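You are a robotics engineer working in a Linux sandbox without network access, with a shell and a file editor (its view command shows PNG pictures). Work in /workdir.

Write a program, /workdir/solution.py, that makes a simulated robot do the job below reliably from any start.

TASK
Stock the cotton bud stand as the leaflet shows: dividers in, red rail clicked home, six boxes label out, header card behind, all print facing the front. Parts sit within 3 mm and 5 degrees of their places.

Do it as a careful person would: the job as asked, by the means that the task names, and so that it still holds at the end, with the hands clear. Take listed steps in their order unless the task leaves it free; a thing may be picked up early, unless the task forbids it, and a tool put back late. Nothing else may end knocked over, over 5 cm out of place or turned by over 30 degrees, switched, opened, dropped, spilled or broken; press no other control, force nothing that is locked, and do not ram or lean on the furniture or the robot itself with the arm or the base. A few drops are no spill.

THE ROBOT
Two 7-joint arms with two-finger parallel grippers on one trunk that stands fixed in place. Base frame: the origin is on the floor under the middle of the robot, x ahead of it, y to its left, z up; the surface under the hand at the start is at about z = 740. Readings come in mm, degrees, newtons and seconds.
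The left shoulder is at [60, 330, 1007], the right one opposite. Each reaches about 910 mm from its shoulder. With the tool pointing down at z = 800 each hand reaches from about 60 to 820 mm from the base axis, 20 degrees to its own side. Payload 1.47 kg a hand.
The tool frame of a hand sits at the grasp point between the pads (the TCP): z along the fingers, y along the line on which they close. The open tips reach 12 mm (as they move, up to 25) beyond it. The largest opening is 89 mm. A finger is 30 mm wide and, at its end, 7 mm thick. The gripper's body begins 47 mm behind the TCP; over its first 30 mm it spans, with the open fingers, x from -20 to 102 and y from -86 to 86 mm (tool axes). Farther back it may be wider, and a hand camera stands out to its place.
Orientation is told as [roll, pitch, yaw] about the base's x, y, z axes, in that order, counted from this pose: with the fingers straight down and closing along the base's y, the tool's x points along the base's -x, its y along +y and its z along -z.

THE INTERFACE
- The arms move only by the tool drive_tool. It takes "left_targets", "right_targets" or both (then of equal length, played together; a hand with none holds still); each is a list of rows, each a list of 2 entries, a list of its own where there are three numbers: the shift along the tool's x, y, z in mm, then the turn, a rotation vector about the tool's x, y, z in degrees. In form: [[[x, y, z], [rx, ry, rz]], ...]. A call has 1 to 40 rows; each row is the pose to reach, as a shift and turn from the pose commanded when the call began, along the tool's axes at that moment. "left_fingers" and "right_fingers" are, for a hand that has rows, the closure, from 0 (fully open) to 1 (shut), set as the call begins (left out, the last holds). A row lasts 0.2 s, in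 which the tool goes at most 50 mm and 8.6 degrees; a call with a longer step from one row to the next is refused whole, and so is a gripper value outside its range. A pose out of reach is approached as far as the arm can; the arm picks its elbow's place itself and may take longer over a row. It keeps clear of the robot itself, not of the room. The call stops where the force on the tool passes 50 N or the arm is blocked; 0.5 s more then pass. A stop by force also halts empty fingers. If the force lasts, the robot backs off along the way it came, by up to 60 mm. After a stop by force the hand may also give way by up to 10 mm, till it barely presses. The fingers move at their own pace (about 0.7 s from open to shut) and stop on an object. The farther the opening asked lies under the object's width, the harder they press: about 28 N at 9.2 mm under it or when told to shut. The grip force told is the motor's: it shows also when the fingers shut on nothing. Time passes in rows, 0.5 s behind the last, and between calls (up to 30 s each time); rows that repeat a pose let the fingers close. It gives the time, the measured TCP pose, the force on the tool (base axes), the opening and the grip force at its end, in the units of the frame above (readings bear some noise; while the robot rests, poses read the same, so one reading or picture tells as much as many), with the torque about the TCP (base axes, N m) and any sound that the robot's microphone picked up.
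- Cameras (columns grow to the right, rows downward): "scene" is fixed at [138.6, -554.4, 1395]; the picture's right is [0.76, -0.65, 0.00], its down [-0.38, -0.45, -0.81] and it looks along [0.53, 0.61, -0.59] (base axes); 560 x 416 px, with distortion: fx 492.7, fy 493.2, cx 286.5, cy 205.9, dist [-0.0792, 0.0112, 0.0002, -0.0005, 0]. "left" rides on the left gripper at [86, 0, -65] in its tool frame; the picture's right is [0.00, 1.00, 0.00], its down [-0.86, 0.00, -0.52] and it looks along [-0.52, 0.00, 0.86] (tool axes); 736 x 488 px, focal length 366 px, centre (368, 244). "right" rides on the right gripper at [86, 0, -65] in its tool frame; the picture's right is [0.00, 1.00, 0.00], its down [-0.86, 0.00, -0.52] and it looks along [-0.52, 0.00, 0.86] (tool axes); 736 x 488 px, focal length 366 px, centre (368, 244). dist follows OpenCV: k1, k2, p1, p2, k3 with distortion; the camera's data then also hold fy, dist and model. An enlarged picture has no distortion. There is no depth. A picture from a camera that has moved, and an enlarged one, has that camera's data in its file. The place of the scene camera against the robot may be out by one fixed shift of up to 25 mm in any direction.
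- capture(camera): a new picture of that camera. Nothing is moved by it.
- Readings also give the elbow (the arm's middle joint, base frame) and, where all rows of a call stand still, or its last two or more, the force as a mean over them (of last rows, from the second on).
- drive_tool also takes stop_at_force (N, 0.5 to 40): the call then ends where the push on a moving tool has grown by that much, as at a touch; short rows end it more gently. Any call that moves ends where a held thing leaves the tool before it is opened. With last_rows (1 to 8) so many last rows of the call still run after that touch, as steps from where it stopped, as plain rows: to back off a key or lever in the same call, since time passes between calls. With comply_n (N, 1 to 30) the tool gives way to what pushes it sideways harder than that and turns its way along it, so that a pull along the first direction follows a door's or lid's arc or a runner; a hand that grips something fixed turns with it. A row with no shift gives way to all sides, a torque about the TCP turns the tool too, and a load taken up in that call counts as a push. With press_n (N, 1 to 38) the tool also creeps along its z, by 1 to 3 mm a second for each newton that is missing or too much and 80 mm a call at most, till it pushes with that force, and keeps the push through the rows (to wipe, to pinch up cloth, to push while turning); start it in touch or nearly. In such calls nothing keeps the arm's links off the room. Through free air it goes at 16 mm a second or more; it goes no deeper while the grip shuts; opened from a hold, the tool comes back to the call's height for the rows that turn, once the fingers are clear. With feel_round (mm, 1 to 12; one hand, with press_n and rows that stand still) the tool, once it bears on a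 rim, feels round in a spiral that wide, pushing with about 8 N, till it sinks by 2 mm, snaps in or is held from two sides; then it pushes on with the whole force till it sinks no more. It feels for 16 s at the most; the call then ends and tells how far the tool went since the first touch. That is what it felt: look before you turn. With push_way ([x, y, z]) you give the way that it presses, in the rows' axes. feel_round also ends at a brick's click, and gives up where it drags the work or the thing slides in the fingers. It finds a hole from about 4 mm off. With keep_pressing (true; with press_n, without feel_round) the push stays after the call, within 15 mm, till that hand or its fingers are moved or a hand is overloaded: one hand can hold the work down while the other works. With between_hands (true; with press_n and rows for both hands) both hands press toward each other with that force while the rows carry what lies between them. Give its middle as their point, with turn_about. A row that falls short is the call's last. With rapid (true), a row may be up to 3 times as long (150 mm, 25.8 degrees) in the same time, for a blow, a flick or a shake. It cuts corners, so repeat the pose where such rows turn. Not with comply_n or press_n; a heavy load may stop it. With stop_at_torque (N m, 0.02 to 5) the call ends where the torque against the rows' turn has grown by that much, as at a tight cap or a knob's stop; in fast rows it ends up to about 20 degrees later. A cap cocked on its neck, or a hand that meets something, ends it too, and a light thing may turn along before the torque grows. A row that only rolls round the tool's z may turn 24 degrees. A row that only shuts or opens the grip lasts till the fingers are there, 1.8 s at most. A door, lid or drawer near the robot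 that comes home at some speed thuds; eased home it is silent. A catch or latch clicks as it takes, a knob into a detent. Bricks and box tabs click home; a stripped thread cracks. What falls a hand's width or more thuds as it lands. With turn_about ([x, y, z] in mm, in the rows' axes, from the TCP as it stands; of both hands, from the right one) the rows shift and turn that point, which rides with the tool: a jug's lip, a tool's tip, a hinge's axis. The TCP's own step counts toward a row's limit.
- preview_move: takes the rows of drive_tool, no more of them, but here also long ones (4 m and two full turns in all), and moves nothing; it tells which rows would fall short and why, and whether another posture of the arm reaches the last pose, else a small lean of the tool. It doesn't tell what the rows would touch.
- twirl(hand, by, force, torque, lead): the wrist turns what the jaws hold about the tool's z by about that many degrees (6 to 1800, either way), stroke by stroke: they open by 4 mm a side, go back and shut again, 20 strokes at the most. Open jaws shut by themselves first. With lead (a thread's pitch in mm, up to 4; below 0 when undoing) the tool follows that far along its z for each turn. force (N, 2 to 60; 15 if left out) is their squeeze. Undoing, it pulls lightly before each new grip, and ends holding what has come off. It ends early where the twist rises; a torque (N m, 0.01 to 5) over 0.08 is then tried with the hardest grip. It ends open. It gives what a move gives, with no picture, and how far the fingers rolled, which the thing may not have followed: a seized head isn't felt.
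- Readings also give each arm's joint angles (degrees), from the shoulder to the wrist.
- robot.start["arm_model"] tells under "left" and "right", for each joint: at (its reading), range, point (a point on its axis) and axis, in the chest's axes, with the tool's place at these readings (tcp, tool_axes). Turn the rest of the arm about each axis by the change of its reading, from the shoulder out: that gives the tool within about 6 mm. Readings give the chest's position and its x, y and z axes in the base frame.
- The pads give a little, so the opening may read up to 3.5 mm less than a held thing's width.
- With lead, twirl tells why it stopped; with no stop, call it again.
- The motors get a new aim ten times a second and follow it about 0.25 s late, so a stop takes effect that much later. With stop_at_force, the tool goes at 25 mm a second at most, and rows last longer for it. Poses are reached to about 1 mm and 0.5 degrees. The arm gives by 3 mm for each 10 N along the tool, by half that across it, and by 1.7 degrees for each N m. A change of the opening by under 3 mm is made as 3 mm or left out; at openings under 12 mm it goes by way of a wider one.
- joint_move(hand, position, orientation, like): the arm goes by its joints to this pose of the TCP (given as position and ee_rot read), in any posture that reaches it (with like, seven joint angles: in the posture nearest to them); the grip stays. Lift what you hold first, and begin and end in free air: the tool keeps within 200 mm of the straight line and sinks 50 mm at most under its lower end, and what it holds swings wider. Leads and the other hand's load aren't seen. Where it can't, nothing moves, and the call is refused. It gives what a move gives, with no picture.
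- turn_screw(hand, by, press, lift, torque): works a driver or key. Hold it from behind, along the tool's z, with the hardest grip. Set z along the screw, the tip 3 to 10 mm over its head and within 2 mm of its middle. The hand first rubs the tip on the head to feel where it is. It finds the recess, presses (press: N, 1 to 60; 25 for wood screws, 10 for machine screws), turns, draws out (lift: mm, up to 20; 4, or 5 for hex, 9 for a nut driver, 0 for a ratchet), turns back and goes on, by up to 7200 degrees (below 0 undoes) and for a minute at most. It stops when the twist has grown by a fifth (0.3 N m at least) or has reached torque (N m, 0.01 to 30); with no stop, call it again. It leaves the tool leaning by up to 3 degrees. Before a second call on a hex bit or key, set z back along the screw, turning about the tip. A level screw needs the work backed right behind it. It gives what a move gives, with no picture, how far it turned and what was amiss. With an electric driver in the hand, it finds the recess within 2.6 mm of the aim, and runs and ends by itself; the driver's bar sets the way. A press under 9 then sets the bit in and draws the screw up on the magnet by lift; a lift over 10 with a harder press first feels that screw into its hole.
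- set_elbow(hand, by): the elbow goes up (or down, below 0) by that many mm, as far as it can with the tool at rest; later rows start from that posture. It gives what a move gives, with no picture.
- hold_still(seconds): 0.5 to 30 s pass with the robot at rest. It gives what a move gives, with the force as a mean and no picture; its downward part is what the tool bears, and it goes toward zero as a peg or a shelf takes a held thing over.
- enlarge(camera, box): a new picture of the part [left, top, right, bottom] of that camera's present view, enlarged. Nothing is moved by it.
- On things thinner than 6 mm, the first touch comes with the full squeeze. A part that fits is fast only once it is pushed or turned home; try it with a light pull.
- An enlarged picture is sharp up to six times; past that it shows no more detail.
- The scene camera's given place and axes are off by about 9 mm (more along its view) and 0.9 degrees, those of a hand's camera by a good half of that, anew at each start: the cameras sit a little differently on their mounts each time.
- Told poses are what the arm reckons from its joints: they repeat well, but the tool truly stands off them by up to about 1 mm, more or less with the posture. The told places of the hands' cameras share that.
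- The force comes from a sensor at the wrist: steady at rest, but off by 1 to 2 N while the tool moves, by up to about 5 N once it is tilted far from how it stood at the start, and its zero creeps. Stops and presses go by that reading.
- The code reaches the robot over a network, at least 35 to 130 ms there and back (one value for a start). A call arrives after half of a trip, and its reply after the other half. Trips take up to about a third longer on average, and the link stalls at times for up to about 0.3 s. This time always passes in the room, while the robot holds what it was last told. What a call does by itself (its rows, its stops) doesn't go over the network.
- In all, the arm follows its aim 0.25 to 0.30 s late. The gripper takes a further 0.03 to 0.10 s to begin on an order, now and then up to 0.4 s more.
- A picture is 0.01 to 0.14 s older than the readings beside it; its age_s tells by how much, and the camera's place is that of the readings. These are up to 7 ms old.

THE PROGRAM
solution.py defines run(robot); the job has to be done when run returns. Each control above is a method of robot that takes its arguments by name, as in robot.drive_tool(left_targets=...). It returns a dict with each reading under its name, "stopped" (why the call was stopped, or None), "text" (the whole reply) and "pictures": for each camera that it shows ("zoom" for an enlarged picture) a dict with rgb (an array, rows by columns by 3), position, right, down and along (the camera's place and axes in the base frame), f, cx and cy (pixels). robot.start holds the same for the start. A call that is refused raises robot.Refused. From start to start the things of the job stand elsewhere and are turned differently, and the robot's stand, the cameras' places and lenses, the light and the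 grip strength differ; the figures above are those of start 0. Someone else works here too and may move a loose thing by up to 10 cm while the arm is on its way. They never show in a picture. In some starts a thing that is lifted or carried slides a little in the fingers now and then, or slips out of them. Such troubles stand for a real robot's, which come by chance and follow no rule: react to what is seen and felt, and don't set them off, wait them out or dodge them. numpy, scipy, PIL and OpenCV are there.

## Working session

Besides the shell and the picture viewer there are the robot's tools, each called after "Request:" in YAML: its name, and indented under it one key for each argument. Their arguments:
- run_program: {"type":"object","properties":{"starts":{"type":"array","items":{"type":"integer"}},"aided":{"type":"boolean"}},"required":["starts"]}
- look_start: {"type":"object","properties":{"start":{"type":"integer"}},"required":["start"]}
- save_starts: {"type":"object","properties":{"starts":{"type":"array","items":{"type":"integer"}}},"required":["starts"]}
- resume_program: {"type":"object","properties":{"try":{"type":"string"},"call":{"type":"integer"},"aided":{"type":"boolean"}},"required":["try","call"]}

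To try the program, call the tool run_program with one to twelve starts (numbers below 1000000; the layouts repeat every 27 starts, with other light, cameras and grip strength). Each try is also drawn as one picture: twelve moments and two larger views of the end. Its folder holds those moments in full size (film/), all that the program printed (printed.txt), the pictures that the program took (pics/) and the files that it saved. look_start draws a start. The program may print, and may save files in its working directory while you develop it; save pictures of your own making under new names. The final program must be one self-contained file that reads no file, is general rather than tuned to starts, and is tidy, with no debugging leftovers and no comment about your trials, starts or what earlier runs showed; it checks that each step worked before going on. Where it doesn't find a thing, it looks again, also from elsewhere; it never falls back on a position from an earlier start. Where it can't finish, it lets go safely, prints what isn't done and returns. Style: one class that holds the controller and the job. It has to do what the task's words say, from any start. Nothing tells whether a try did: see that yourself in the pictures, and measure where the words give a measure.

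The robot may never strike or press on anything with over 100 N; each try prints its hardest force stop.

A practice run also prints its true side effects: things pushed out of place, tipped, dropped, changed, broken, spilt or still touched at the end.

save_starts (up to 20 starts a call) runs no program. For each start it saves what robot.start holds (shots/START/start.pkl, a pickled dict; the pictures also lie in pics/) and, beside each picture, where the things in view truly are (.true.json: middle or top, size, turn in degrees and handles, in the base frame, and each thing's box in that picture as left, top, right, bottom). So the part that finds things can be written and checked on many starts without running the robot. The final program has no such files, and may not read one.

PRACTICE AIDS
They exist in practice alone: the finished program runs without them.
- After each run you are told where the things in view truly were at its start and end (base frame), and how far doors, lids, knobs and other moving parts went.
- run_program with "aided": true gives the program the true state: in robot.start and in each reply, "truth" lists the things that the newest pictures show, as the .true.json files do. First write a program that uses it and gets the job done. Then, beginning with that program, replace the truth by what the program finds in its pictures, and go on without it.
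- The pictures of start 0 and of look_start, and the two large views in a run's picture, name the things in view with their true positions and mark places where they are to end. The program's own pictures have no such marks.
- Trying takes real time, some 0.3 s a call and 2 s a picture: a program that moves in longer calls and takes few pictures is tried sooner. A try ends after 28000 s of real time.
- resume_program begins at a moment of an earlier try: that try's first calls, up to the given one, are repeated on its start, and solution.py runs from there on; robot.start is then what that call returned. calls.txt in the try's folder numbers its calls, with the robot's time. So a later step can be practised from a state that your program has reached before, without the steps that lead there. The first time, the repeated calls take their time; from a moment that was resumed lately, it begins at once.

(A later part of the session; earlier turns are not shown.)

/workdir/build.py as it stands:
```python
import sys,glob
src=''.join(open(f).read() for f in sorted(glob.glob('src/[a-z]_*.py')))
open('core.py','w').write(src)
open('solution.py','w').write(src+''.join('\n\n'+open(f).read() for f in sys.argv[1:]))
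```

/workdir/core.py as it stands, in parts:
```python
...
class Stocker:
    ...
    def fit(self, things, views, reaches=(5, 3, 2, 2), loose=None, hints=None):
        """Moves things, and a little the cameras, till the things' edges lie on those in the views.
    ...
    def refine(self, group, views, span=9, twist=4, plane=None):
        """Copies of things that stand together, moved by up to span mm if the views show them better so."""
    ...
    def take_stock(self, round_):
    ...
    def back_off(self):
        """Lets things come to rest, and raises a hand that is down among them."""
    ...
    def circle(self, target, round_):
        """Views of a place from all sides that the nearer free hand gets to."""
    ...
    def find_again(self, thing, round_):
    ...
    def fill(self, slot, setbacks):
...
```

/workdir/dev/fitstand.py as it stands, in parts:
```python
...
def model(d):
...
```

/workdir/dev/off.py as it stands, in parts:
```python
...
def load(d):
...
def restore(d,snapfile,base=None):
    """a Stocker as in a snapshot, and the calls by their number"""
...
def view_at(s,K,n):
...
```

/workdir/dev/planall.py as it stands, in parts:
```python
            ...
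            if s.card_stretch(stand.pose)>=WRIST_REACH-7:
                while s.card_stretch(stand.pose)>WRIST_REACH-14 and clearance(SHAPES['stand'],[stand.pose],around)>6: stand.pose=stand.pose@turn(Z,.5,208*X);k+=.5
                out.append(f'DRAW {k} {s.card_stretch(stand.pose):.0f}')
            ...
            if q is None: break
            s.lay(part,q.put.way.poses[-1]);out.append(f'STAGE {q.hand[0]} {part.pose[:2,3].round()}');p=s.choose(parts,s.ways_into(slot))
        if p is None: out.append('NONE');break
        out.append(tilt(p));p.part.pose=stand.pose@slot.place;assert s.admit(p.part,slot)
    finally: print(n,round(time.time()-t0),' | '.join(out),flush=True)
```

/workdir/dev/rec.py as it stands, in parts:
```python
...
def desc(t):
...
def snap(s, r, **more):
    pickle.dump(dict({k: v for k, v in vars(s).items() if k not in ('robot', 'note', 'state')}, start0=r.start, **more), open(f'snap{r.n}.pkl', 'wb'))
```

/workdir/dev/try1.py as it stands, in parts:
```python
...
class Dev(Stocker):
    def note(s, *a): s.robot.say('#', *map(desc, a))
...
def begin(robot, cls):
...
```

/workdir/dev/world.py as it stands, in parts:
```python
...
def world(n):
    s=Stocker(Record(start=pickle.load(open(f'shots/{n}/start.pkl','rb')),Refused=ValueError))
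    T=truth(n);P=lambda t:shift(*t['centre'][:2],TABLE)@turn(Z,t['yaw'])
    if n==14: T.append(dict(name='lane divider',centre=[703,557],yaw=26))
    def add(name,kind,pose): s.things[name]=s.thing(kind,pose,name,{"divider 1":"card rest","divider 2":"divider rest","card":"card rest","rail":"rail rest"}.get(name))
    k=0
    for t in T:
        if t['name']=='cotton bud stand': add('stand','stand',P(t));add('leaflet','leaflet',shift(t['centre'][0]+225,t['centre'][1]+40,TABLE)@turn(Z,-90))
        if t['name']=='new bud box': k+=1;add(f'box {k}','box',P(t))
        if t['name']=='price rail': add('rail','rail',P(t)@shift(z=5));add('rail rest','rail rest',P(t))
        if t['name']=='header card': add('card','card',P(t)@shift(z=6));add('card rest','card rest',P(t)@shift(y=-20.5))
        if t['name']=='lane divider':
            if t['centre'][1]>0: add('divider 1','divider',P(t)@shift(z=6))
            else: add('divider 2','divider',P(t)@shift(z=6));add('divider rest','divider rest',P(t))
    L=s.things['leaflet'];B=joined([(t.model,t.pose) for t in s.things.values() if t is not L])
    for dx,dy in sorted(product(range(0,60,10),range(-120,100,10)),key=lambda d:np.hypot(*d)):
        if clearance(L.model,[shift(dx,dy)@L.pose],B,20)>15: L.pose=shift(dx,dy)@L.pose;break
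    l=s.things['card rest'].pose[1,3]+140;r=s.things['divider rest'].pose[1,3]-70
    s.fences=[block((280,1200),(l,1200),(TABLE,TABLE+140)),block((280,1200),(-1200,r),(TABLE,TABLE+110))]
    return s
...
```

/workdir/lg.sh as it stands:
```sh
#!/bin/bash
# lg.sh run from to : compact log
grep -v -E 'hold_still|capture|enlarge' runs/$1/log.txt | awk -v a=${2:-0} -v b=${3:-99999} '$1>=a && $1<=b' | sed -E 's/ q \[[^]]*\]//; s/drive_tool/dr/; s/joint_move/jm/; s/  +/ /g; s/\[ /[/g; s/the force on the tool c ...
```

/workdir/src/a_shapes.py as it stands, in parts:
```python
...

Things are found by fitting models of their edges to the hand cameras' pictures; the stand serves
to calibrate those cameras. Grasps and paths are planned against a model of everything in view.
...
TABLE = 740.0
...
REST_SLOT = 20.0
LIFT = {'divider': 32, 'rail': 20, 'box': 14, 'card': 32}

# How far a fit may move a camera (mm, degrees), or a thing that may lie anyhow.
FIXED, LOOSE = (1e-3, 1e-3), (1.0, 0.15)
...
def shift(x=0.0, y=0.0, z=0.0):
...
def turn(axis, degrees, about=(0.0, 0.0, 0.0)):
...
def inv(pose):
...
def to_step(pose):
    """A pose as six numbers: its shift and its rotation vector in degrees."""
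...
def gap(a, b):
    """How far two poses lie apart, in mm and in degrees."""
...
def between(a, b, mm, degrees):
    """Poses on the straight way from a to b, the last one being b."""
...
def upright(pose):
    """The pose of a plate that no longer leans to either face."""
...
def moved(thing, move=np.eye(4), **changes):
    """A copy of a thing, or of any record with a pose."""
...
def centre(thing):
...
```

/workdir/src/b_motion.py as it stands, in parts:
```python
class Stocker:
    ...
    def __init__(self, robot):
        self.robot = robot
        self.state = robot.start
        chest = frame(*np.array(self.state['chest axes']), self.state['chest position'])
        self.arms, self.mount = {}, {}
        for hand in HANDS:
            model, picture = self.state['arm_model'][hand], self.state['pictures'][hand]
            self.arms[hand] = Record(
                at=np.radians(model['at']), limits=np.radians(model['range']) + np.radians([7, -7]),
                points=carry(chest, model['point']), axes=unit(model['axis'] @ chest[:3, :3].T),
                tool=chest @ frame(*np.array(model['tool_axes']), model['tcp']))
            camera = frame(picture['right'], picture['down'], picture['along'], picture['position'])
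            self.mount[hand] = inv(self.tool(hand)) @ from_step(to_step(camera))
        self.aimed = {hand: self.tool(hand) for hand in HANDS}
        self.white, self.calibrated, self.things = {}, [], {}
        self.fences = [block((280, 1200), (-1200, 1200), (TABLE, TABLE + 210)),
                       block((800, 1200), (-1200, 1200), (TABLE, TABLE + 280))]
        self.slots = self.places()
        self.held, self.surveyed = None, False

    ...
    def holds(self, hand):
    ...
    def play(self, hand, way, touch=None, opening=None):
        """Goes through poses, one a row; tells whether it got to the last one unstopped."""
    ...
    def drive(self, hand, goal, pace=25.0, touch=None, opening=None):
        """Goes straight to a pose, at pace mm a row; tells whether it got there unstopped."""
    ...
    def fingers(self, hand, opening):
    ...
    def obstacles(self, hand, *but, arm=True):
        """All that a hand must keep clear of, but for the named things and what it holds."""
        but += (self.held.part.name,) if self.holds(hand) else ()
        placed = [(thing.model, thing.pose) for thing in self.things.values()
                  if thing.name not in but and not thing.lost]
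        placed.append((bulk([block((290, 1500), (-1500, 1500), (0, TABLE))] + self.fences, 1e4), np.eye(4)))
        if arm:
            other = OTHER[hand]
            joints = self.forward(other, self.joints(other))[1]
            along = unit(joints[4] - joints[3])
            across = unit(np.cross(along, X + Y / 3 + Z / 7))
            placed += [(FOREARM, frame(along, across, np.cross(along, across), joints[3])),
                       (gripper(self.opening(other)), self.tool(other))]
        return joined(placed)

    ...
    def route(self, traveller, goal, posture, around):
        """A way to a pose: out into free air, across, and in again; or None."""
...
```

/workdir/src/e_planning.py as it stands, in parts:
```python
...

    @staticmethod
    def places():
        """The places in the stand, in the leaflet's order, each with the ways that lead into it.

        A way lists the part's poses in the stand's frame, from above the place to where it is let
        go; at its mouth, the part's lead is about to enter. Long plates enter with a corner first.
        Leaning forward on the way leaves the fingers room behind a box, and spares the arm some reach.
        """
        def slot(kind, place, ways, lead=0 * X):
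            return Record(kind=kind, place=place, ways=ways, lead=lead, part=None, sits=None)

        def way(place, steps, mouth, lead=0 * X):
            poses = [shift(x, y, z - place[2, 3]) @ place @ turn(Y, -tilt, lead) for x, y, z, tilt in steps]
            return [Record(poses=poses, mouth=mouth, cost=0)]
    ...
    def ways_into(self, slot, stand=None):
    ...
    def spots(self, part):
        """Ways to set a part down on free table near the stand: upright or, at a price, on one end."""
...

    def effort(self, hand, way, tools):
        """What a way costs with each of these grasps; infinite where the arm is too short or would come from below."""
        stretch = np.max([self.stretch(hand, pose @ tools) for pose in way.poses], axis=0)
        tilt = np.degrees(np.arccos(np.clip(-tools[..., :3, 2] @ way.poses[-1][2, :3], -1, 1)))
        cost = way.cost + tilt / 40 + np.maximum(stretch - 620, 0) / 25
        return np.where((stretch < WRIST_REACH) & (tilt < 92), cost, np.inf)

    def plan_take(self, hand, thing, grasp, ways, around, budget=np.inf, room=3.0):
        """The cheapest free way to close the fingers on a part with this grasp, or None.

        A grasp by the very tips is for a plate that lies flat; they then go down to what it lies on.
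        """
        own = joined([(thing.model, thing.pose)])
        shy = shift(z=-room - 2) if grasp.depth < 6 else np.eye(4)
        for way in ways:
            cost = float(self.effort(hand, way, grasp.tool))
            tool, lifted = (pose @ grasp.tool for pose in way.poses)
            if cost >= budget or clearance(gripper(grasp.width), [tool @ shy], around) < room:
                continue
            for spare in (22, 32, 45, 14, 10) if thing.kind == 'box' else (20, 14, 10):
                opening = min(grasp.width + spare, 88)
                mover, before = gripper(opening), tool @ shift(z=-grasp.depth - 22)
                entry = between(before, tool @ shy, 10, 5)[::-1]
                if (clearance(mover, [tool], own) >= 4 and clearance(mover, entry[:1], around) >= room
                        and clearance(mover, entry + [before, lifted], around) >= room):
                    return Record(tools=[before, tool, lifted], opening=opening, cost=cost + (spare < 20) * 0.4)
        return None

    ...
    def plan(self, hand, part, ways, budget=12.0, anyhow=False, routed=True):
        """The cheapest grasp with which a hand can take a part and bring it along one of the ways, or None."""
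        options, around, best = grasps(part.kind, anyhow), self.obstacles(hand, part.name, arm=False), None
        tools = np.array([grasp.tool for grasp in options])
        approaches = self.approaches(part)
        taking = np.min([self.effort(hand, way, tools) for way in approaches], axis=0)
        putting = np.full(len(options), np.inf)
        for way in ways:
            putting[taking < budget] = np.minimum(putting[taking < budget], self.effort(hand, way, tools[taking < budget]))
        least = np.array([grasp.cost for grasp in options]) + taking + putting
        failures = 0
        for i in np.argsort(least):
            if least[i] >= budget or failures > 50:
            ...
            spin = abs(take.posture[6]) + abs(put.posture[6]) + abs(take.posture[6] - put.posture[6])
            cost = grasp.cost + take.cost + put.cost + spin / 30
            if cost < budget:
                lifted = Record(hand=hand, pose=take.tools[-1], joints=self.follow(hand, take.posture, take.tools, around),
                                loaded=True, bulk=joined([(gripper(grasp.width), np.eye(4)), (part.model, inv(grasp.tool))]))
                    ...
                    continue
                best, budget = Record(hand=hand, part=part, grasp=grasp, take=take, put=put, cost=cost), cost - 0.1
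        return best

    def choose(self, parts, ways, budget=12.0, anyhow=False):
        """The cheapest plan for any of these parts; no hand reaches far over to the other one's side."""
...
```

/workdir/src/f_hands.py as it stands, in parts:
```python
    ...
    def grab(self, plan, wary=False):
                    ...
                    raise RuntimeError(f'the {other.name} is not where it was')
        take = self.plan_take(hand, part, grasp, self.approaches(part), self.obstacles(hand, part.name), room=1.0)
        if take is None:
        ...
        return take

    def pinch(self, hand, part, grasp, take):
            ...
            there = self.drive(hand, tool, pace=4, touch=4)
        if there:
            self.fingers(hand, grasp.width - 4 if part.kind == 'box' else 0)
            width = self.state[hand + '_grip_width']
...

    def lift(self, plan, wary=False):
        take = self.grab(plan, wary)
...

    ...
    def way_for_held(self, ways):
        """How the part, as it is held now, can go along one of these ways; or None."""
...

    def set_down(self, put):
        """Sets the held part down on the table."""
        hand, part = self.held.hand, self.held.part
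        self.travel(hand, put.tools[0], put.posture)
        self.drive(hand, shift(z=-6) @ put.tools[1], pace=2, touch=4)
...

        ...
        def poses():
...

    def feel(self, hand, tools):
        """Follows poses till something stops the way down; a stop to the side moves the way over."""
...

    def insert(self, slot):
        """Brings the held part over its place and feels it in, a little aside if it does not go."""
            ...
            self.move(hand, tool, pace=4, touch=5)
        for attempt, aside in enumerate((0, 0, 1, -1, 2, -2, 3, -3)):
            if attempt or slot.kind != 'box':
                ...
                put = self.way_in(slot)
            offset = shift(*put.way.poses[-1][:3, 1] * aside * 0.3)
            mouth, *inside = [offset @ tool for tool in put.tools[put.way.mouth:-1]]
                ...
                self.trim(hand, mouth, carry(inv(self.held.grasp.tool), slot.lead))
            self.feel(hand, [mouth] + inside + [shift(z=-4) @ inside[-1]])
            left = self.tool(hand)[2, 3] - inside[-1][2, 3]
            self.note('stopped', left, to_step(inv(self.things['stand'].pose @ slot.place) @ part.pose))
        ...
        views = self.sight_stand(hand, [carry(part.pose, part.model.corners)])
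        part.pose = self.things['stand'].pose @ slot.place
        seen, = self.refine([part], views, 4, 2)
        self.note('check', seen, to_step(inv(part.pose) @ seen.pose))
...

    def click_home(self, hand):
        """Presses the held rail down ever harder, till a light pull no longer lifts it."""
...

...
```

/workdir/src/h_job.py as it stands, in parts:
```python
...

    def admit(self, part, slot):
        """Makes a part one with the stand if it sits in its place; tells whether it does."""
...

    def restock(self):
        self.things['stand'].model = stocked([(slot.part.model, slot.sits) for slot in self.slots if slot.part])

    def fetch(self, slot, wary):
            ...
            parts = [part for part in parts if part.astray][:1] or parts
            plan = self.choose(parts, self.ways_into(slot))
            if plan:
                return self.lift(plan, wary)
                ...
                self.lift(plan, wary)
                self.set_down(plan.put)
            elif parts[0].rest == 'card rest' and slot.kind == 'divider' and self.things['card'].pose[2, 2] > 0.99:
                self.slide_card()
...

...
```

View /workdir/o.png

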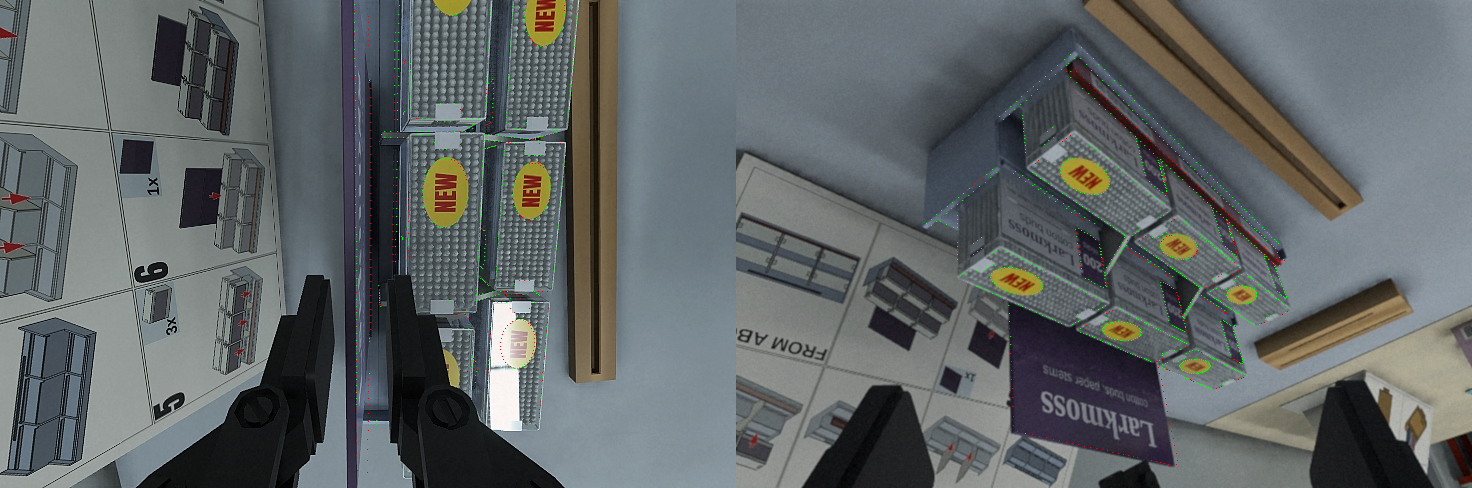

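```bash
cd /workdir; export OMP_NUM_THREADS=1 OPENBLAS_NUM_THREADS=1; grep -h -A8 "close look \[box" runs/030_start*/log.txt | grep drive_tool | grep -o "w 4[0-9.]* [0-9.]*" | sort | uniq -c | sort -k3 | awk '{printf "%s/%s ", $3,$4}'; echo; W=250 ./lg.sh 030_start3 | grep -E '# (check|stopped|slid|measured)' | sed -E 's/\[stand[^=]*=([0-9.]*)[^]]*\]/S\1/' | cut -c1-150
```

```text
42.8/15.7 42.8/15.8 42.8/16.3 42.8/16.4 42.8/16.5 42.8/16.6 42.8/16.7 42.8/16.8 42.8/16.9 42.8/17.1 42.8/17.3 42.8/17.5 42.9/16.0 42.9/16.1 42.9/16.4 42.9/16.5 42.9/16.6 42.9/16.7 42.9/16.8 42.9/16.9 42.9/17.0 42.9/17.1 42.9/17.5 43.2/18.4 43.2/18.5 43.2/18.7 43.2/18.8 44.4/15.6 44.4/16.3 44.4/16.4 44.4/16.5 44.4/16.6 46.2/22.0 
63 # measured S0.98 [right divider [628.5 -108.2 835.3] [-0. -0.4 1. ] s=0.89 n=131] [0.16 -0.06 0.99 -0.01 -0.26 0.08]
68 # measured S0.98 [right divider [629.4 -107.7 809.5] [-0. -0.2 1. ] s=0.87 n=129] [-0.33 -0.05 0.1 -0.03 0.17 -0.01]
77 # stopped 0.57 [0.03 -0.8 0.59 -0. -0.03 0.03]
82 # check [right divider [632.5 -108.4 745.9] [0.1 -0. 1. ] s=0.93 n=158] [-0.03 -0.35 -0.2 0.2 -0.1 0.09]
100 # slid [card [779.1 433.3 771.8] [-0.5 -15.5 16.1] s=0.91 n=62]
100 # slid [card rest [680.6 384. 739.7] [0.1 -0. 16.1] s=0.93 n=62]
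100 # slid [left divider [681.9 363.8 745.9] [0.1 -0.1 16.1] s=0.79 n=43]
115 # measured S0.98 [left divider [630.9 7.6 834.4] [0.4 0.3 1.3] s=0.93 n=155] [3.24 0.42 0.31 0.23 0.12 0.18]
120 # measured S0.98 [left divider [627.6 8.6 809.3] [0.6 -0. 1.4] s=0.87 n=184] [0.07 0.75 0.34 0.44 0.05 0.21]
126 # stopped 59.2 [-3.23 0.05 59.39 -0.01 -0.25 -0.01]
130 # measured S0.98 [left divider [628.2 7.1 809.1] [0.1 -0.4 1. ] s=0.90 n=183] [0.02 0.09 0.12 0.05 -0.15 -0.01]
139 # stopped 0.71 [-0.31 0.27 0.59 -0. 0.16 0.18]
144 # check [left divider [630.9 7.2 746.6] [0. 0.1 1.3] s=0.92 n=150] [-0.27 -0.19 0.45 0.01 0.14 0.27]
159 # measured S0.98 [rail [557.8 -53.8 795.2] [0.7 -3.2 -89.1] s=0.82 n=123] [-1.42 0.23 0.28 0.39 0.26 0.03]
165 # measured S0.98 [rail [563.8 -55.5 771.7] [1. -3.8 -89.1] s=0.90 n=135] [0.08 0.34 -0.22 0.61 -0.14 -0.02]
175 # stopped 0.52 [-1.68 0.7 1.52 0.42 0.15 0.01]
182 # check [rail [561.4 -51.1 745.8] [-3.4 -0.1 -89. ] s=0.69 n=135] [-0.25 -1.87 -0.1 -3.54 -0.05 0.07]
216 # slid? [box 5 [502. -301.8 740.5] [0. -0. 64.2] s=0.95 n=953]
216 # slid? [box 5 [694.9 -298.7 740.4] [-0. 0. -109.2] s=0.93 n=1088]
216 # slid? [box 5 [595.9 -416.3 740.3] [0. -0. -86.1] s=0.91 n=1010]
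230 # measured S0.98 [box 5 [658.3 -49.8 873.9] [0.5 -0.2 -89. ] s=0.88 n=220] [-0.21 0.27 -0.05 0.23 -0.05 0.09]
235 # stopped 0.83 [-0.09 0.81 0.83 -0.01 0.11 0.11]
240 # check [box 5 [658.7 -49.9 807. ] [0.2 -0.3 -89.1] s=0.87 n=276] [0.11 0.73 0.87 0.05 -0.26 0.04]
259 # measured S0.98 [box 4 [655.8 65.3 874. ] [0.3 0.1 -89. ] s=0.82 n=219] [0.05 -0.17 -0.41 -0.05 -0.14 -0.03]
264 # stopped 0.88 [0.33 0.53 0.87 -0.06 -0.12 -0.04]
269 # check [box 4 [656.7 65.8 807.1] [0.1 -0. -89. ] s=0.88 n=314] [-0.11 0.6 0.98 -0.16 -0. 0.01]
288 # measured S0.98 [box 2 [659.8 -164.6 874.2] [0.3 0.3 -88.9] s=0.92 n=215] [-0.06 0.11 -0.02 0.18 0.36 0.07]
293 # stopped 0.78 [0. 0.34 0.78 -0.19 0.16 0.28]
298 # check [box 2 [660.2 -165.1 807.1] [0.3 -0.3 -88.8] s=0.87 n=266] [0.24 0.59 1.06 0.16 -0.19 0.29]
316 # measured S0.98 [box 6 [591.2 -50.2 862.1] [10.3 0.3 -89. ] s=0.91 n=262] [-0.22 -0.07 1.07 -0.03 0.23 -0.14]
323 # stopped 2.09 [-0.18 1.18 5.85 10.12 0.01 0.04]
328 # check [box 6 [588. -51. 758.8] [-0.1 -0.3 -88.8] s=0.85 n=292] [-0.05 -2. 1.21 -0.38 -0.29 0.25]
347 # measured S0.98 [box 3 [588.8 64.4 861.6] [10. 0.2 -88.4] s=0.84 n=258] [-0.1 -0.27 0.45 -0.09 0.13 0.4 ]
355 # stopped 2.25 [-0.73 1.38 6.04 10.27 0.18 0.11]
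360 # check [box 3 [586.7 63.1 758.9] [0.4 -0.2 -89.5] s=0.84 n=311] [0.33 -1.01 0.88 0.4 -0.04 -0.37]
378 # measured S0.98 [box 1 [594.5 -165.5 848.3] [7.9 -0.5 -89.2] s=0.91 n=280] [-1.19 -0.03 -14.02 -0.01 -0.14 -0.2 ]
384 # stopped 1.24 [0.49 0.68 2.39 2.85 -0.22 -0.25]
389 # check [box 1 [590.8 -166.8 759. ] [0. -0.5 -88.4] s=0.89 n=290] [0.38 -0.65 1.06 -0.14 -0.39 0.62]
406 # measured S0.98 [card [705.8 -48. 903.8] [12.6 -0.8 -88.9] s=0.91 n=147] [-3.89 1.56 -1.22 0.47 1.44 -0.05]
411 # measured S0.98 [card [704.4 -51.7 813.2] [0.1 -1.9 -89. ] s=0.77 n=105] [0.33 0.22 0.76 0.01 0.06 -0.09]
417 # stopped 33.74 [2.04 -0.77 33.95 -0.02 -1.7 -0.06]
421 # measured S0.98 [card [703.8 -50.8 812.1] [0.1 -1.8 -89.1] s=0.78 n=104] [-0. 0.07 -0.15 0.01 0.06 -0.03]
427 # stopped 34.36 [2.16 0.04 34.72 0.15 -2.44 -0.05]
431 # measured S0.98 [card [704.2 -51.2 812.7] [0.2 -2.6 -89. ] s=0.76 n=119] [0.15 -0. 0.16 -0.03 -0.04 -0.03]
437 # stopped 33.36 [2.05 -0.39 33.57 -0.04 -1.7 -0.04]
441 # measured S0.98 [card [704.2 -51.1 812.6] [0. -1.8 -89.1] s=0.77 n=118] [-0.16 0.01 0.03 -0. 0.06 -0.01]
447 # stopped 33.34 [1.8 -0.81 33.53 0.02 -1.55 -0.06]
451 # measured S0.98 [card [703.2 -51.6 812.2] [-0.1 -1.9 -89. ] s=0.76 n=118] [-0.09 -0.04 -0.13 -0.02 -0.02 0. ]
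458 # stopped 1.37 [-1.28 1.5 1.39 0.15 -0.31 0.13]
463 # check [card [703.3 -48.1 774.9] [0.1 -0.2 -89. ] s=0.67 n=120] [-0.89 -1.44 -0.97 -0.09 -0.23 -0.03]
```

```bash
cd /workdir; export OMP_NUM_THREADS=1 OPENBLAS_NUM_THREADS=1
python - <<'E'
p='src/e_planning.py';s=open(p).read()
a=s.index("    @staticmethod\n    def approaches");b=s.index("    def effort")
s=s[:a]+'''    @staticmethod
    def approaches(part, anyhow):
        """The poses in which the fingers meet a part and lift it.

        Anyhow, they may meet a far box askew, as if it leaned toward the robot.
        """
        found = []
        for lean in (0, 5, -5, 10, -10, 15, -15, 20, -20) if anyhow and part.kind == 'box' and not part.astray else [0]:
            pose = (part.pose if part.astray else upright(part.pose)) @ turn(X, lean, 60 * Z)
            found.append(Record(poses=[pose, shift(z=LIFT[part.kind]) @ pose], lean=lean, cost=abs(lean) / 5))
        return found

'''+s[b:]
s=s.replace("approaches = self.approaches(part)","approaches = self.approaches(part, anyhow)")
s=s.replace("return Record(tools=[before, tool, lifted], opening=opening, cost=cost + (spare < 20) * 0.4)","return Record(way=way, tools=[before, tool, lifted], opening=opening, cost=cost + (spare < 20) * 0.4)")
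s=s.replace("Record(hand=hand, part=part, grasp=grasp, take=take, put=put, cost=cost), cost - 0.1","Record(hand=hand, part=part, grasp=grasp, take=take, put=put, anyhow=anyhow, cost=cost), cost - 0.1")
open(p,'w').write(s)

p='src/f_hands.py';s=open(p).read()
s=s.replace("self.approaches(part), self.obstacles","self.approaches(part, plan.anyhow), self.obstacles")
a=s.index("        if there:\n");b=s.index("    def lift(")
s=s[:a]+'''        if there and self.close_on(hand, part, grasp, take.way.lean):
            return
        self.fingers(hand, take.opening)
        self.drive(hand, before, pace=6, touch=8)
        raise RuntimeError(f'the fingers did not close on the {part.name}')

    def close_on(self, hand, part, grasp, lean=0):
        """Closes the fingers, gently on a box; tells whether they hold the part.

        A box that is met askew may stay so or come straight; the width held tells which.
        """
        skews = np.radians(np.linspace(0, abs(lean), 6))
        widths = grasp.width * (np.cos(skews) + 1 / np.cos(skews)) / 2 + grasp.depth * np.tan(skews)
        for opening in np.arange(widths[-1] - 4, grasp.width - 8, -3.5) if part.kind == 'box' else [0]:
            self.fingers(hand, opening)
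            if self.state[hand + '_grip_force'] > 11:
                break
        width = self.state[hand + '_grip_width']
        wedge = part.kind == 'divider' and grasp.width > 4
        if not max(2, grasp.width - 3 - 8 * wedge) < width < widths[-1] + 3 + 3 * wedge:
            return False
        skew = turn(X, np.sign(lean) * np.degrees(np.interp(width, widths, skews)), 60 * Z)
        self.held = Record(hand=hand, part=part, grasp=Record(**dict(vars(grasp), tool=skew @ grasp.tool)))
        return True

'''+s[b:]
a=s.index("    def feel(");b=s.index("    def insert(")
s=s[:a]+'''    def feel(self, hand, tools, across=None):
        """Follows poses till something stops the way down; a stop to the side moves the way over.

        A plate that bears on the rim of its slot is rubbed across it once, so that it drops in.
        """
        bias = self.aimed[hand] @ inv(tools[0])
        for before, tool in zip(tools, tools[1:]):
            sideways = abs((tool - before)[2, 3]) < 0.5
            if self.drive(hand, bias @ tool, pace=0.6 if sideways else 1.5, touch=4):
                continue
            if sideways:
                bias = shift(*(self.aimed[hand] - bias @ tool)[:2, 3]) @ bias
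                continue
            if across is None or (self.tool(hand) - tools[-1])[2, 3] < 10:
                return
            self.note('rub', self.tool(hand)[2, 3] - tools[-1][2, 3])
            self.play(hand, [shift(*across * np.sin(angle) - 1.4 * Z) @ self.aimed[hand]
                             for angle in np.linspace(0, 2 * np.pi, 25)])
            if not self.drive(hand, bias @ tool, pace=1.5, touch=4):
                return

'''+s[b:]
s=s.replace("""            self.feel(hand, [mouth] + inside + [shift(z=-4) @ inside[-1]])
""","""            across = put.way.poses[-1][:3, 1] * RUB[slot.kind] if slot.kind in RUB else None
            self.feel(hand, [mouth] + inside + [shift(z=-4) @ inside[-1]], across)
""")
s=s.replace("enumerate((0, 0, 1, -1, 2, -2, 3, -3))","enumerate((0, 0, 1, -1, 2, -2))").replace("aside * 0.3)","aside * 0.6)")
a=s.index("        part.pose = self.things['stand'].pose @ slot.place\n");b=s.index("    def click_home")
s=s[:a]+'''        if not self.admit(part, slot, views):
            part.lost = True
            raise RuntimeError(f'the {part.name} does not sit in its place')

'''+s[b:]
open(p,'w').write(s)

p='src/a_shapes.py';s=open(p).read()
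s=s.replace("LIFT = {'divider': 32, 'rail': 20, 'box': 14, 'card': 32}\n","LIFT = {'divider': 32, 'rail': 20, 'box': 14, 'card': 32}\nRUB = {'divider': 1.6, 'rail': 2.2, 'card': 3.0}\n")
open(p,'w').write(s)

p='src/h_job.py';s=open(p).read()
a=s.index("    def admit(");b=s.index("    def restock")
s=s[:a]+'''    def sits(self, part, slot, views):
        """The pose in the stand of a part that the views show in its place, or None."""
        place, foot = self.things['stand'].pose @ slot.place, 12 * Z
        slack = (2, 2, 2, 1, 1, 1) if part.kind == 'box' else (2, 0.3, 2, 1, 1, 0.2)
        seen, = self.refine([moved(part, pose=place, pivot=foot, slack=np.array(slack))], views, 1.5, 2,
                            place @ shift(*foot) @ turn(Y, 90))
        self.note('check', seen, to_step(inv(place) @ seen.pose))
        mm, degrees = gap(place @ shift(*part.model.middle), seen.pose @ shift(*part.model.middle))
        return slot.place @ inv(place) @ seen.pose if seen.score > 0.55 and mm < 3.4 and degrees < 4 else None

    def admit(self, part, slot, views):
        """Makes a part one with the stand if the views show it in its place; tells whether they do."""
        slot.sits = self.sits(part, slot, views)
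        if slot.sits is not None:
            slot.part = self.things.pop(part.name)
            self.restock()
        return slot.sits is not None

'''+s[b:]
s=s.replace("""            plan = self.choose(parts, self.ways_into(slot))
""","""            plan = None if slot.kind == 'box' and parts[0].astray else self.choose(parts, self.ways_into(slot))
""")
s=s.replace("""                self.set_down(plan.put)
""","""                self.set_down()
""")
open(p,'w').write(s)

p='src/f_hands.py';s=open(p).read()
s=s.replace('''    def set_down(self, put):
        """Sets the held part down on the table."""
        hand, part = self.held.hand, self.held.part
''','''    def set_down(self, put=None):
        """Sets the held part down on the table, as planned if it is still held so."""
        hand, part = self.held.hand, self.held.part
        put = (put and self.way_for_held([put.way])) or self.way_for_held(self.spots(part))
        if put is None:
            raise RuntimeError(f'there is no room to set the {part.name} down')
''')
open(p,'w').write(s)
p='src/h_job.py';s=open(p).read()
s=s.replace("self.set_down()","self.set_down(plan.put)")
open(p,'w').write(s)
p='dev/planall.py';s=open(p).read()
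s=s.replace("p.part.pose=stand.pose@slot.place;assert s.admit(p.part,slot)","slot.part=s.things.pop(p.part.name);slot.sits=slot.place;s.restock()")
s=s.replace("{part.pose[:2,3].round()}'","{part.pose[:2,3].round()} l{q.take.way.lean} c{q.cost:.1f}'").replace(">6: stand",">6 and k<10.6: stand")
open(p,'w').write(s)
E
python build.py dev/rec.py dev/try1.py
cat > t.py <<'E'
from dev.off import *
s,K=restore('030_start5','030_start5/snap418.pkl');s.note=lambda *a:print(desc(a[1]),a[2])
card=s.things['card'];stand=s.things['stand']
V=[view_at(s,K,n) for n in (416,417)]
V=s.fit([moved(stand)],V,(5,3,2,2),[FIXED,LOOSE])
print(s.sits(card,s.slots[-1],V))
for d,sn,n,i,name in (('030_start3',144,182,2,'rail'),('030_start3',389,463,9,'card'),('030_start3',298,328,6,'box 6')):
    s,K=restore(d,f'{d}/snap{sn}.pkl');s.note=lambda *a:print(desc(a[1]),a[2])
    V=[view_at(s,K,m) for m in (n-1,n)];s.things[name].pose=s.things['stand'].pose@s.slots[i].place
    V=s.fit([s.things['stand']],V,(5,3,2,2),[FIXED,LOOSE]);s.sits(s.things[name],s.slots[i],V)
E
python t.py
(python -m dev.planall 4 5 6 8 12 14 > o1 2>&1 &  python -m dev.planall 15 18 21 22 24 3 > o2 2>&1; wait); sort -n o1 o2 | sed -E 's/.*lra[^|]*|.*rra[^|]*//'
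```

```text
card [725.9 128.3 775.5] [ -1.3  -0.1 -95.2] s=0.88 n=124 [-0.87 -0.31 -0.06 -1.43 -0.18 -0.02]
[[ 1.    0.   -0.   -0.87]
 [-0.    1.    0.02 70.99]
 [ 0.   -0.02  1.   35.94]
 [ 0.    0.    0.    1.  ]]
rail [563.2 -51.3 745.9] [ -0.2  -0.2 -89. ] s=0.88 n=133 [ 0.04 -0.1  -0.07 -0.32 -0.21  0.05]
card [705.3 -48.3 776.2] [  1.7  -0.2 -89. ] s=0.75 n=117 [-0.48  0.39  0.28  1.48 -0.21 -0.05]
box 6 [588.  -50.9 758.8] [ -0.1  -0.2 -88.8] s=0.85 n=291 [ 0.04 -1.93  1.29 -0.31 -0.23  0.3 ]
| r6 c0.8 t0 d42 l0 | l1 c0.8 t0 d42 l0 | r5 c0.8 t0 d42 l0 | l2 c4.0 t0 d26 l10 | r4 c4.0 t0 d26 l10 | l3 c4.8 t15 d18 l8 | lca c3.3 t40 d42 l0
| DRAW 3.0 626 | l1 c1.6 t15 d42 l0 | l2 c0.9 t0 d42 l0 | r5 c1.1 t0 d42 l0 | r6 c3.9 t0 d26 l10 | r4 c4.3 t-8 d26 l10 | l3 c4.7 t0 d26 l10 | lca c3.9 t40 d42 l0
| l1 c0.8 t0 d42 l0 | l2 c1.0 t0 d42 l0 | r5 c1.5 t-8 d42 l0 | r6 c4.2 t-8 d26 l10 | r4 c6.0 t-22 d26 l12 | STAGE l [360. 140.] l10 c3.7 | r3 c3.9 t0 d26 l10 | lca c3.1 t22 d42 l0
| DRAW 1.5 626 | l1 c0.8 t0 d42 l0 | l2 c0.9 t0 d42 l0 | r4 c1.2 t0 d42 l0 | r5 c3.9 t0 d26 l10 | r6 c5.4 t-22 d26 l12 | STAGE l [360. 100.] l15 c5.1 | r3 c3.8 t0 d18 l8 | lca c3.2 t22 d42 l0
| DRAW 5.5 624 | l3 c1.7 t15 d42 l0 | l2 c0.9 t0 d42 l0 | l1 c3.0 t40 d42 l0 | r5 c4.2 t-8 d26 l10 | r4 c5.7 t-22 d26 l12 | r6 c5.0 t-50 d26 l0 | lca c3.8 t40 d42 l0
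| l3 c0.8 t0 d42 l0 | l1 c0.8 t0 d42 l0 | l2 c1.0 t0 d42 l0 | r5 c4.1 t-8 d18 l8 | r4 c6.0 t-22 d26 l12 | STAGE r [360. 140.] l10 c3.8 | r6 c3.9 t0 d26 l10 | lca c2.4 t8 d42 l0
| DRAW 6.0 624 | l1 c0.8 t0 d42 l0 | l3 c0.9 t0 d42 l0 | l2 c2.1 t22 d42 l0 | r5 c4.6 t-8 d26 l10 | r4 c6.5 t-30 d26 l12 | STAGE r [360. 140.] l10 c5.5 | l6 c3.8 t0 d18 l8 | lca c3.4 t30 d42 l0
| DRAW 11.0 632 | l1 c2.4 t30 d42 l0 | l3 c1.3 t8 d42 l0 | r5 c2.2 t0 d42 l6 | r6 c3.9 t0 d26 l10 | l2 c3.9 t0 d18 l8 | r4 c4.0 t0 d26 l10 | lca c4.6 t50 d34 l0
| l1 c1.6 t15 d42 l0 | l2 c0.9 t0 d42 l0 | r5 c1.4 t-8 d42 l0 | r6 c3.9 t0 d18 l8 | r4 c4.6 t-15 d18 l8 | STAGE l [360.  40.] l10 c4.1 | l3 c3.8 t0 d18 l8 | lca c3.7 t40 d42 l0
| DRAW 2.0 649 | r5 c2.7 t-15 d42 l6 | l1 c1.6 t15 d42 l0 | r6 c1.7 t0 d42 l3 | l3 c3.9 t0 d18 l8 | r4 c4.0 t0 d26 l10 | l2 c5.4 t15 d26 l12 | lca c5.5 t40 d42 l0
| l1 c1.6 t8 d42 l0 | l2 c0.9 t0 d42 l0 | r5 c2.7 t-22 d42 l3 | r4 c4.2 t-8 d18 l8 | l3 c4.7 t0 d26 l10 | STAGE r [360. 100.] l10 c4.1 | r6 c3.8 t0 d18 l8 | lca c3.9 t40 d42 l0
| r5 c0.8 t0 d42 l0 | l1 c0.8 t0 d42 l0 | r6 c0.8 t0 d42 l0 | r4 c4.0 t0 d18 l8 | l2 c3.9 t0 d18 l8 | l3 c5.6 t22 d15 l8 | lca c3.4 t40 d42 l0
```

```bash
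cd /workdir; export OMP_NUM_THREADS=1 OPENBLAS_NUM_THREADS=1; cat > t.py <<'E'
from dev.off import *
ims=[]
for n in (0,1,2,3,5,6,8,14,15,21):
    P=pickle.load(open(f'shots/{n}/start.pkl','rb'))['pictures']['scene']
    xs=np.arange(500,150,-2.);ys=np.arange(700,-600,-2.)
    G=np.stack([*np.meshgrid(xs,ys,indexing='ij'),np.full((len(xs),len(ys)),740.)],-1).reshape(-1,3)
    R=np.array([P['right'],P['down'],P['along']]);Q=(G-P['position'])@R.T
    uv=cv2.projectPoints(Q,np.zeros(3),np.zeros(3),np.array([[P['f'],0,P['cx']],[0,P.get('fy',P['f']),P['cy']],[0,0,1.]]),np.array(P.get('dist',[0,0,0,0,0.])))[0].reshape(len(xs),len(ys),2).astype('f4')
    im=cv2.remap(P['rgb'][:,:,::-1].copy(),uv,None,cv2.INTER_LINEAR)
    for x in (250,300,350): im[int((500-x)/2),::6]=(0,255,0) if x==300 else (0,255,255)
    cv2.putText(im,str(n),(5,20),0,.7,(0,0,255),2);ims.append(im)
cv2.imwrite('o.png',np.vstack([np.hstack(ims[i:i+2]) for i in range(0,10,2)]))
E
python t.py
```

```text
(no output)
```

View /workdir/o.png

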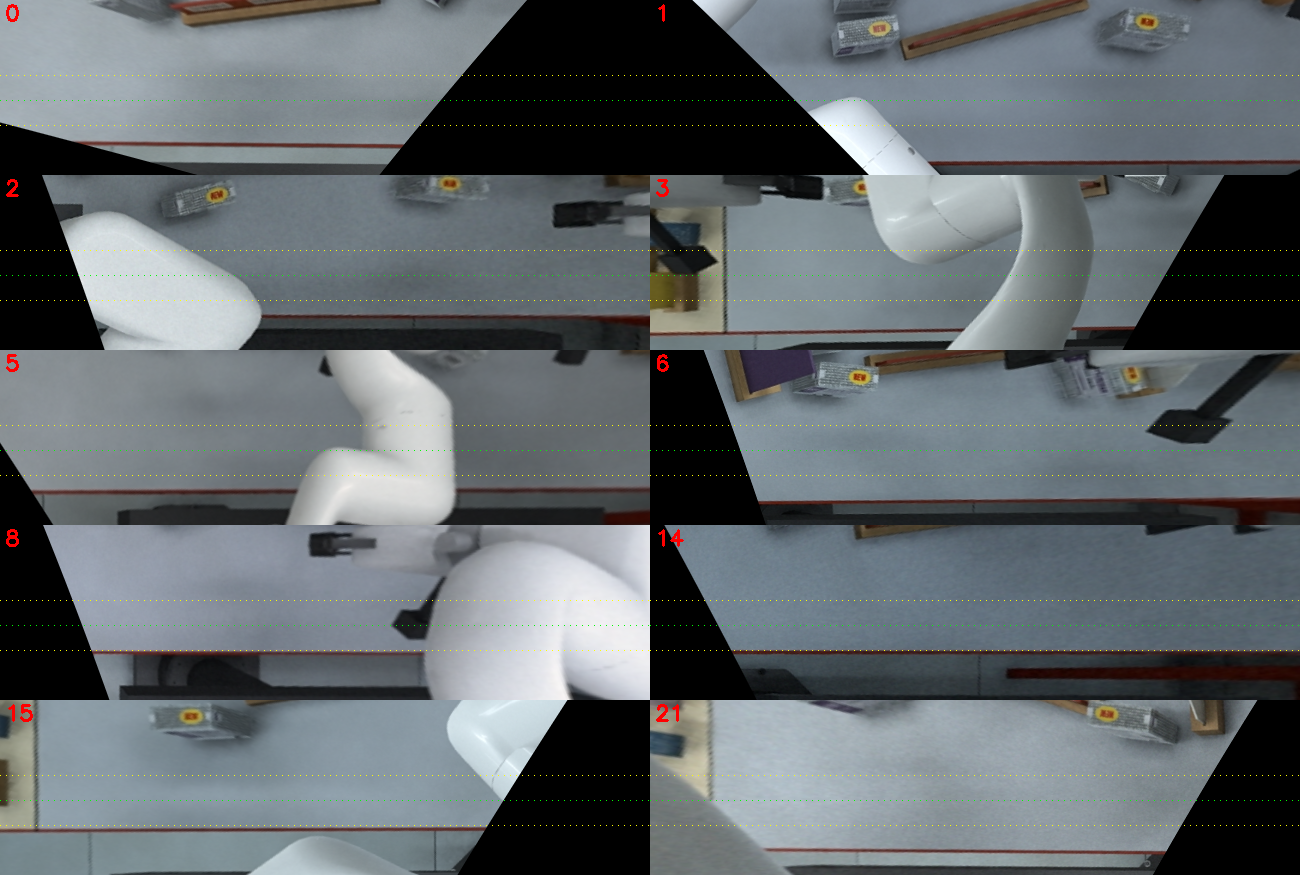

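```bash
cd /workdir; export OMP_NUM_THREADS=1 OPENBLAS_NUM_THREADS=1
sed -i 's/block((290, 1500), (-1500, 1500), (0, TABLE))/block((150, 1500), (-1500, 1500), (0, TABLE))/' src/b_motion.py
cat > dev/drop.py <<'E'
class Drop(Dev):
    """practice only: lets parts fall on their way, to get pictures of fallen parts"""
    def pass_along(s, hand, route):
        if not (s.holds(hand) and route and s.dropping(s.held.part)): return super().pass_along(hand, route)
        way = [p for a, b in zip(route.out.way, route.out.way[1:]) for p in between(a, b, 15, 6)] + route.tools[1:]
        back = route.into.way[::-1]; way += [p for a, b in zip(back, back[1:]) for p in between(a, b, 15, 6)]
        k = s.rng.integers(1, len(way) + 1); held = s.held
        s.play(hand, way[:k]); s.held = None
        s.play(hand, (way[k:] + way[-1:] * 3)[:3], opening=held.grasp.width + 8)
        s.note('DROP', held.part, k, len(way)); s.held = held; s.fingers(hand, 0)
def seeded(s):
    s.rng = np.random.default_rng(int(abs(s.robot.start['pictures']['scene']['f']) * 1000))
def run(robot):
    s = begin(robot, Drop); seeded(s); keep = [0, 0, 3, 4, 6, 3][s.rng.integers(6)]; print('keep', keep)
    s.take_stock(0)
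    for i, slot in enumerate(s.slots):
        s.dropping = lambda part: i >= keep
        if i == 3 and keep < 3: s.draw_stand = lambda: None
        for attempt in range(2):
            try:
                s.fill(slot, 3 * attempt); break
            except (RuntimeError, robot.Refused) as e:
                print(i, e); s.note(traceback.format_exc(-3))
                try:
                    s.back_off()
                    for t in [t for t in s.things.values() if t.lost]:
                        if 'slipped' not in str(e): s.find_again(t, 0); continue
                        views = s.circle(centre(t) * (1, 1, 0) + (TABLE + 40) * Z, 0)
                        for v in views: v.image = v.image.astype('f2')
                        snap(s, s.robot); pickle.dump((views, t.name, s.robot.truth), open(f'drop{s.robot.n}.pkl', 'wb'))
                        del s.things[t.name], views
                except (RuntimeError, robot.Refused) as f: print(i, 'then', f)
                if 'slipped' in str(e): break
    print('cpu', round(time.process_time()), 'calls', s.robot.n)
E
sed -i "s/if k not in ('robot', 'note', 'state')/if k not in ('robot', 'note', 'state', 'dropping', 'draw_stand')/" dev/rec.py
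python build.py dev/rec.py dev/try1.py dev/drop.py; python - <<'E'
import pickle,numpy as np
for n in range(27):
    f=pickle.load(open(f'shots/{n}/start.pkl','rb'))['pictures']['scene']['f'];print(n,[0,0,3,4,6,3][np.random.default_rng(int(f*1000)).integers(6)],end=' | ')
E
df -h /workdir | tail -1; du -sh runs
```

```text
0 3 | 1 0 | 2 0 | 3 3 | 4 4 | 5 3 | 6 0 | 7 3 | 8 0 | 9 0 | 10 3 | 11 3 | 12 3 | 13 3 | 14 3 | 15 3 | 16 3 | 17 3 | 18 3 | 19 0 | 20 3 | 21 0 | 22 3 | 23 3 | 24 3 | 25 3 | 26 0 | /dev/vda        252G  3.4G   78G   5% /
1.8G	runs
```

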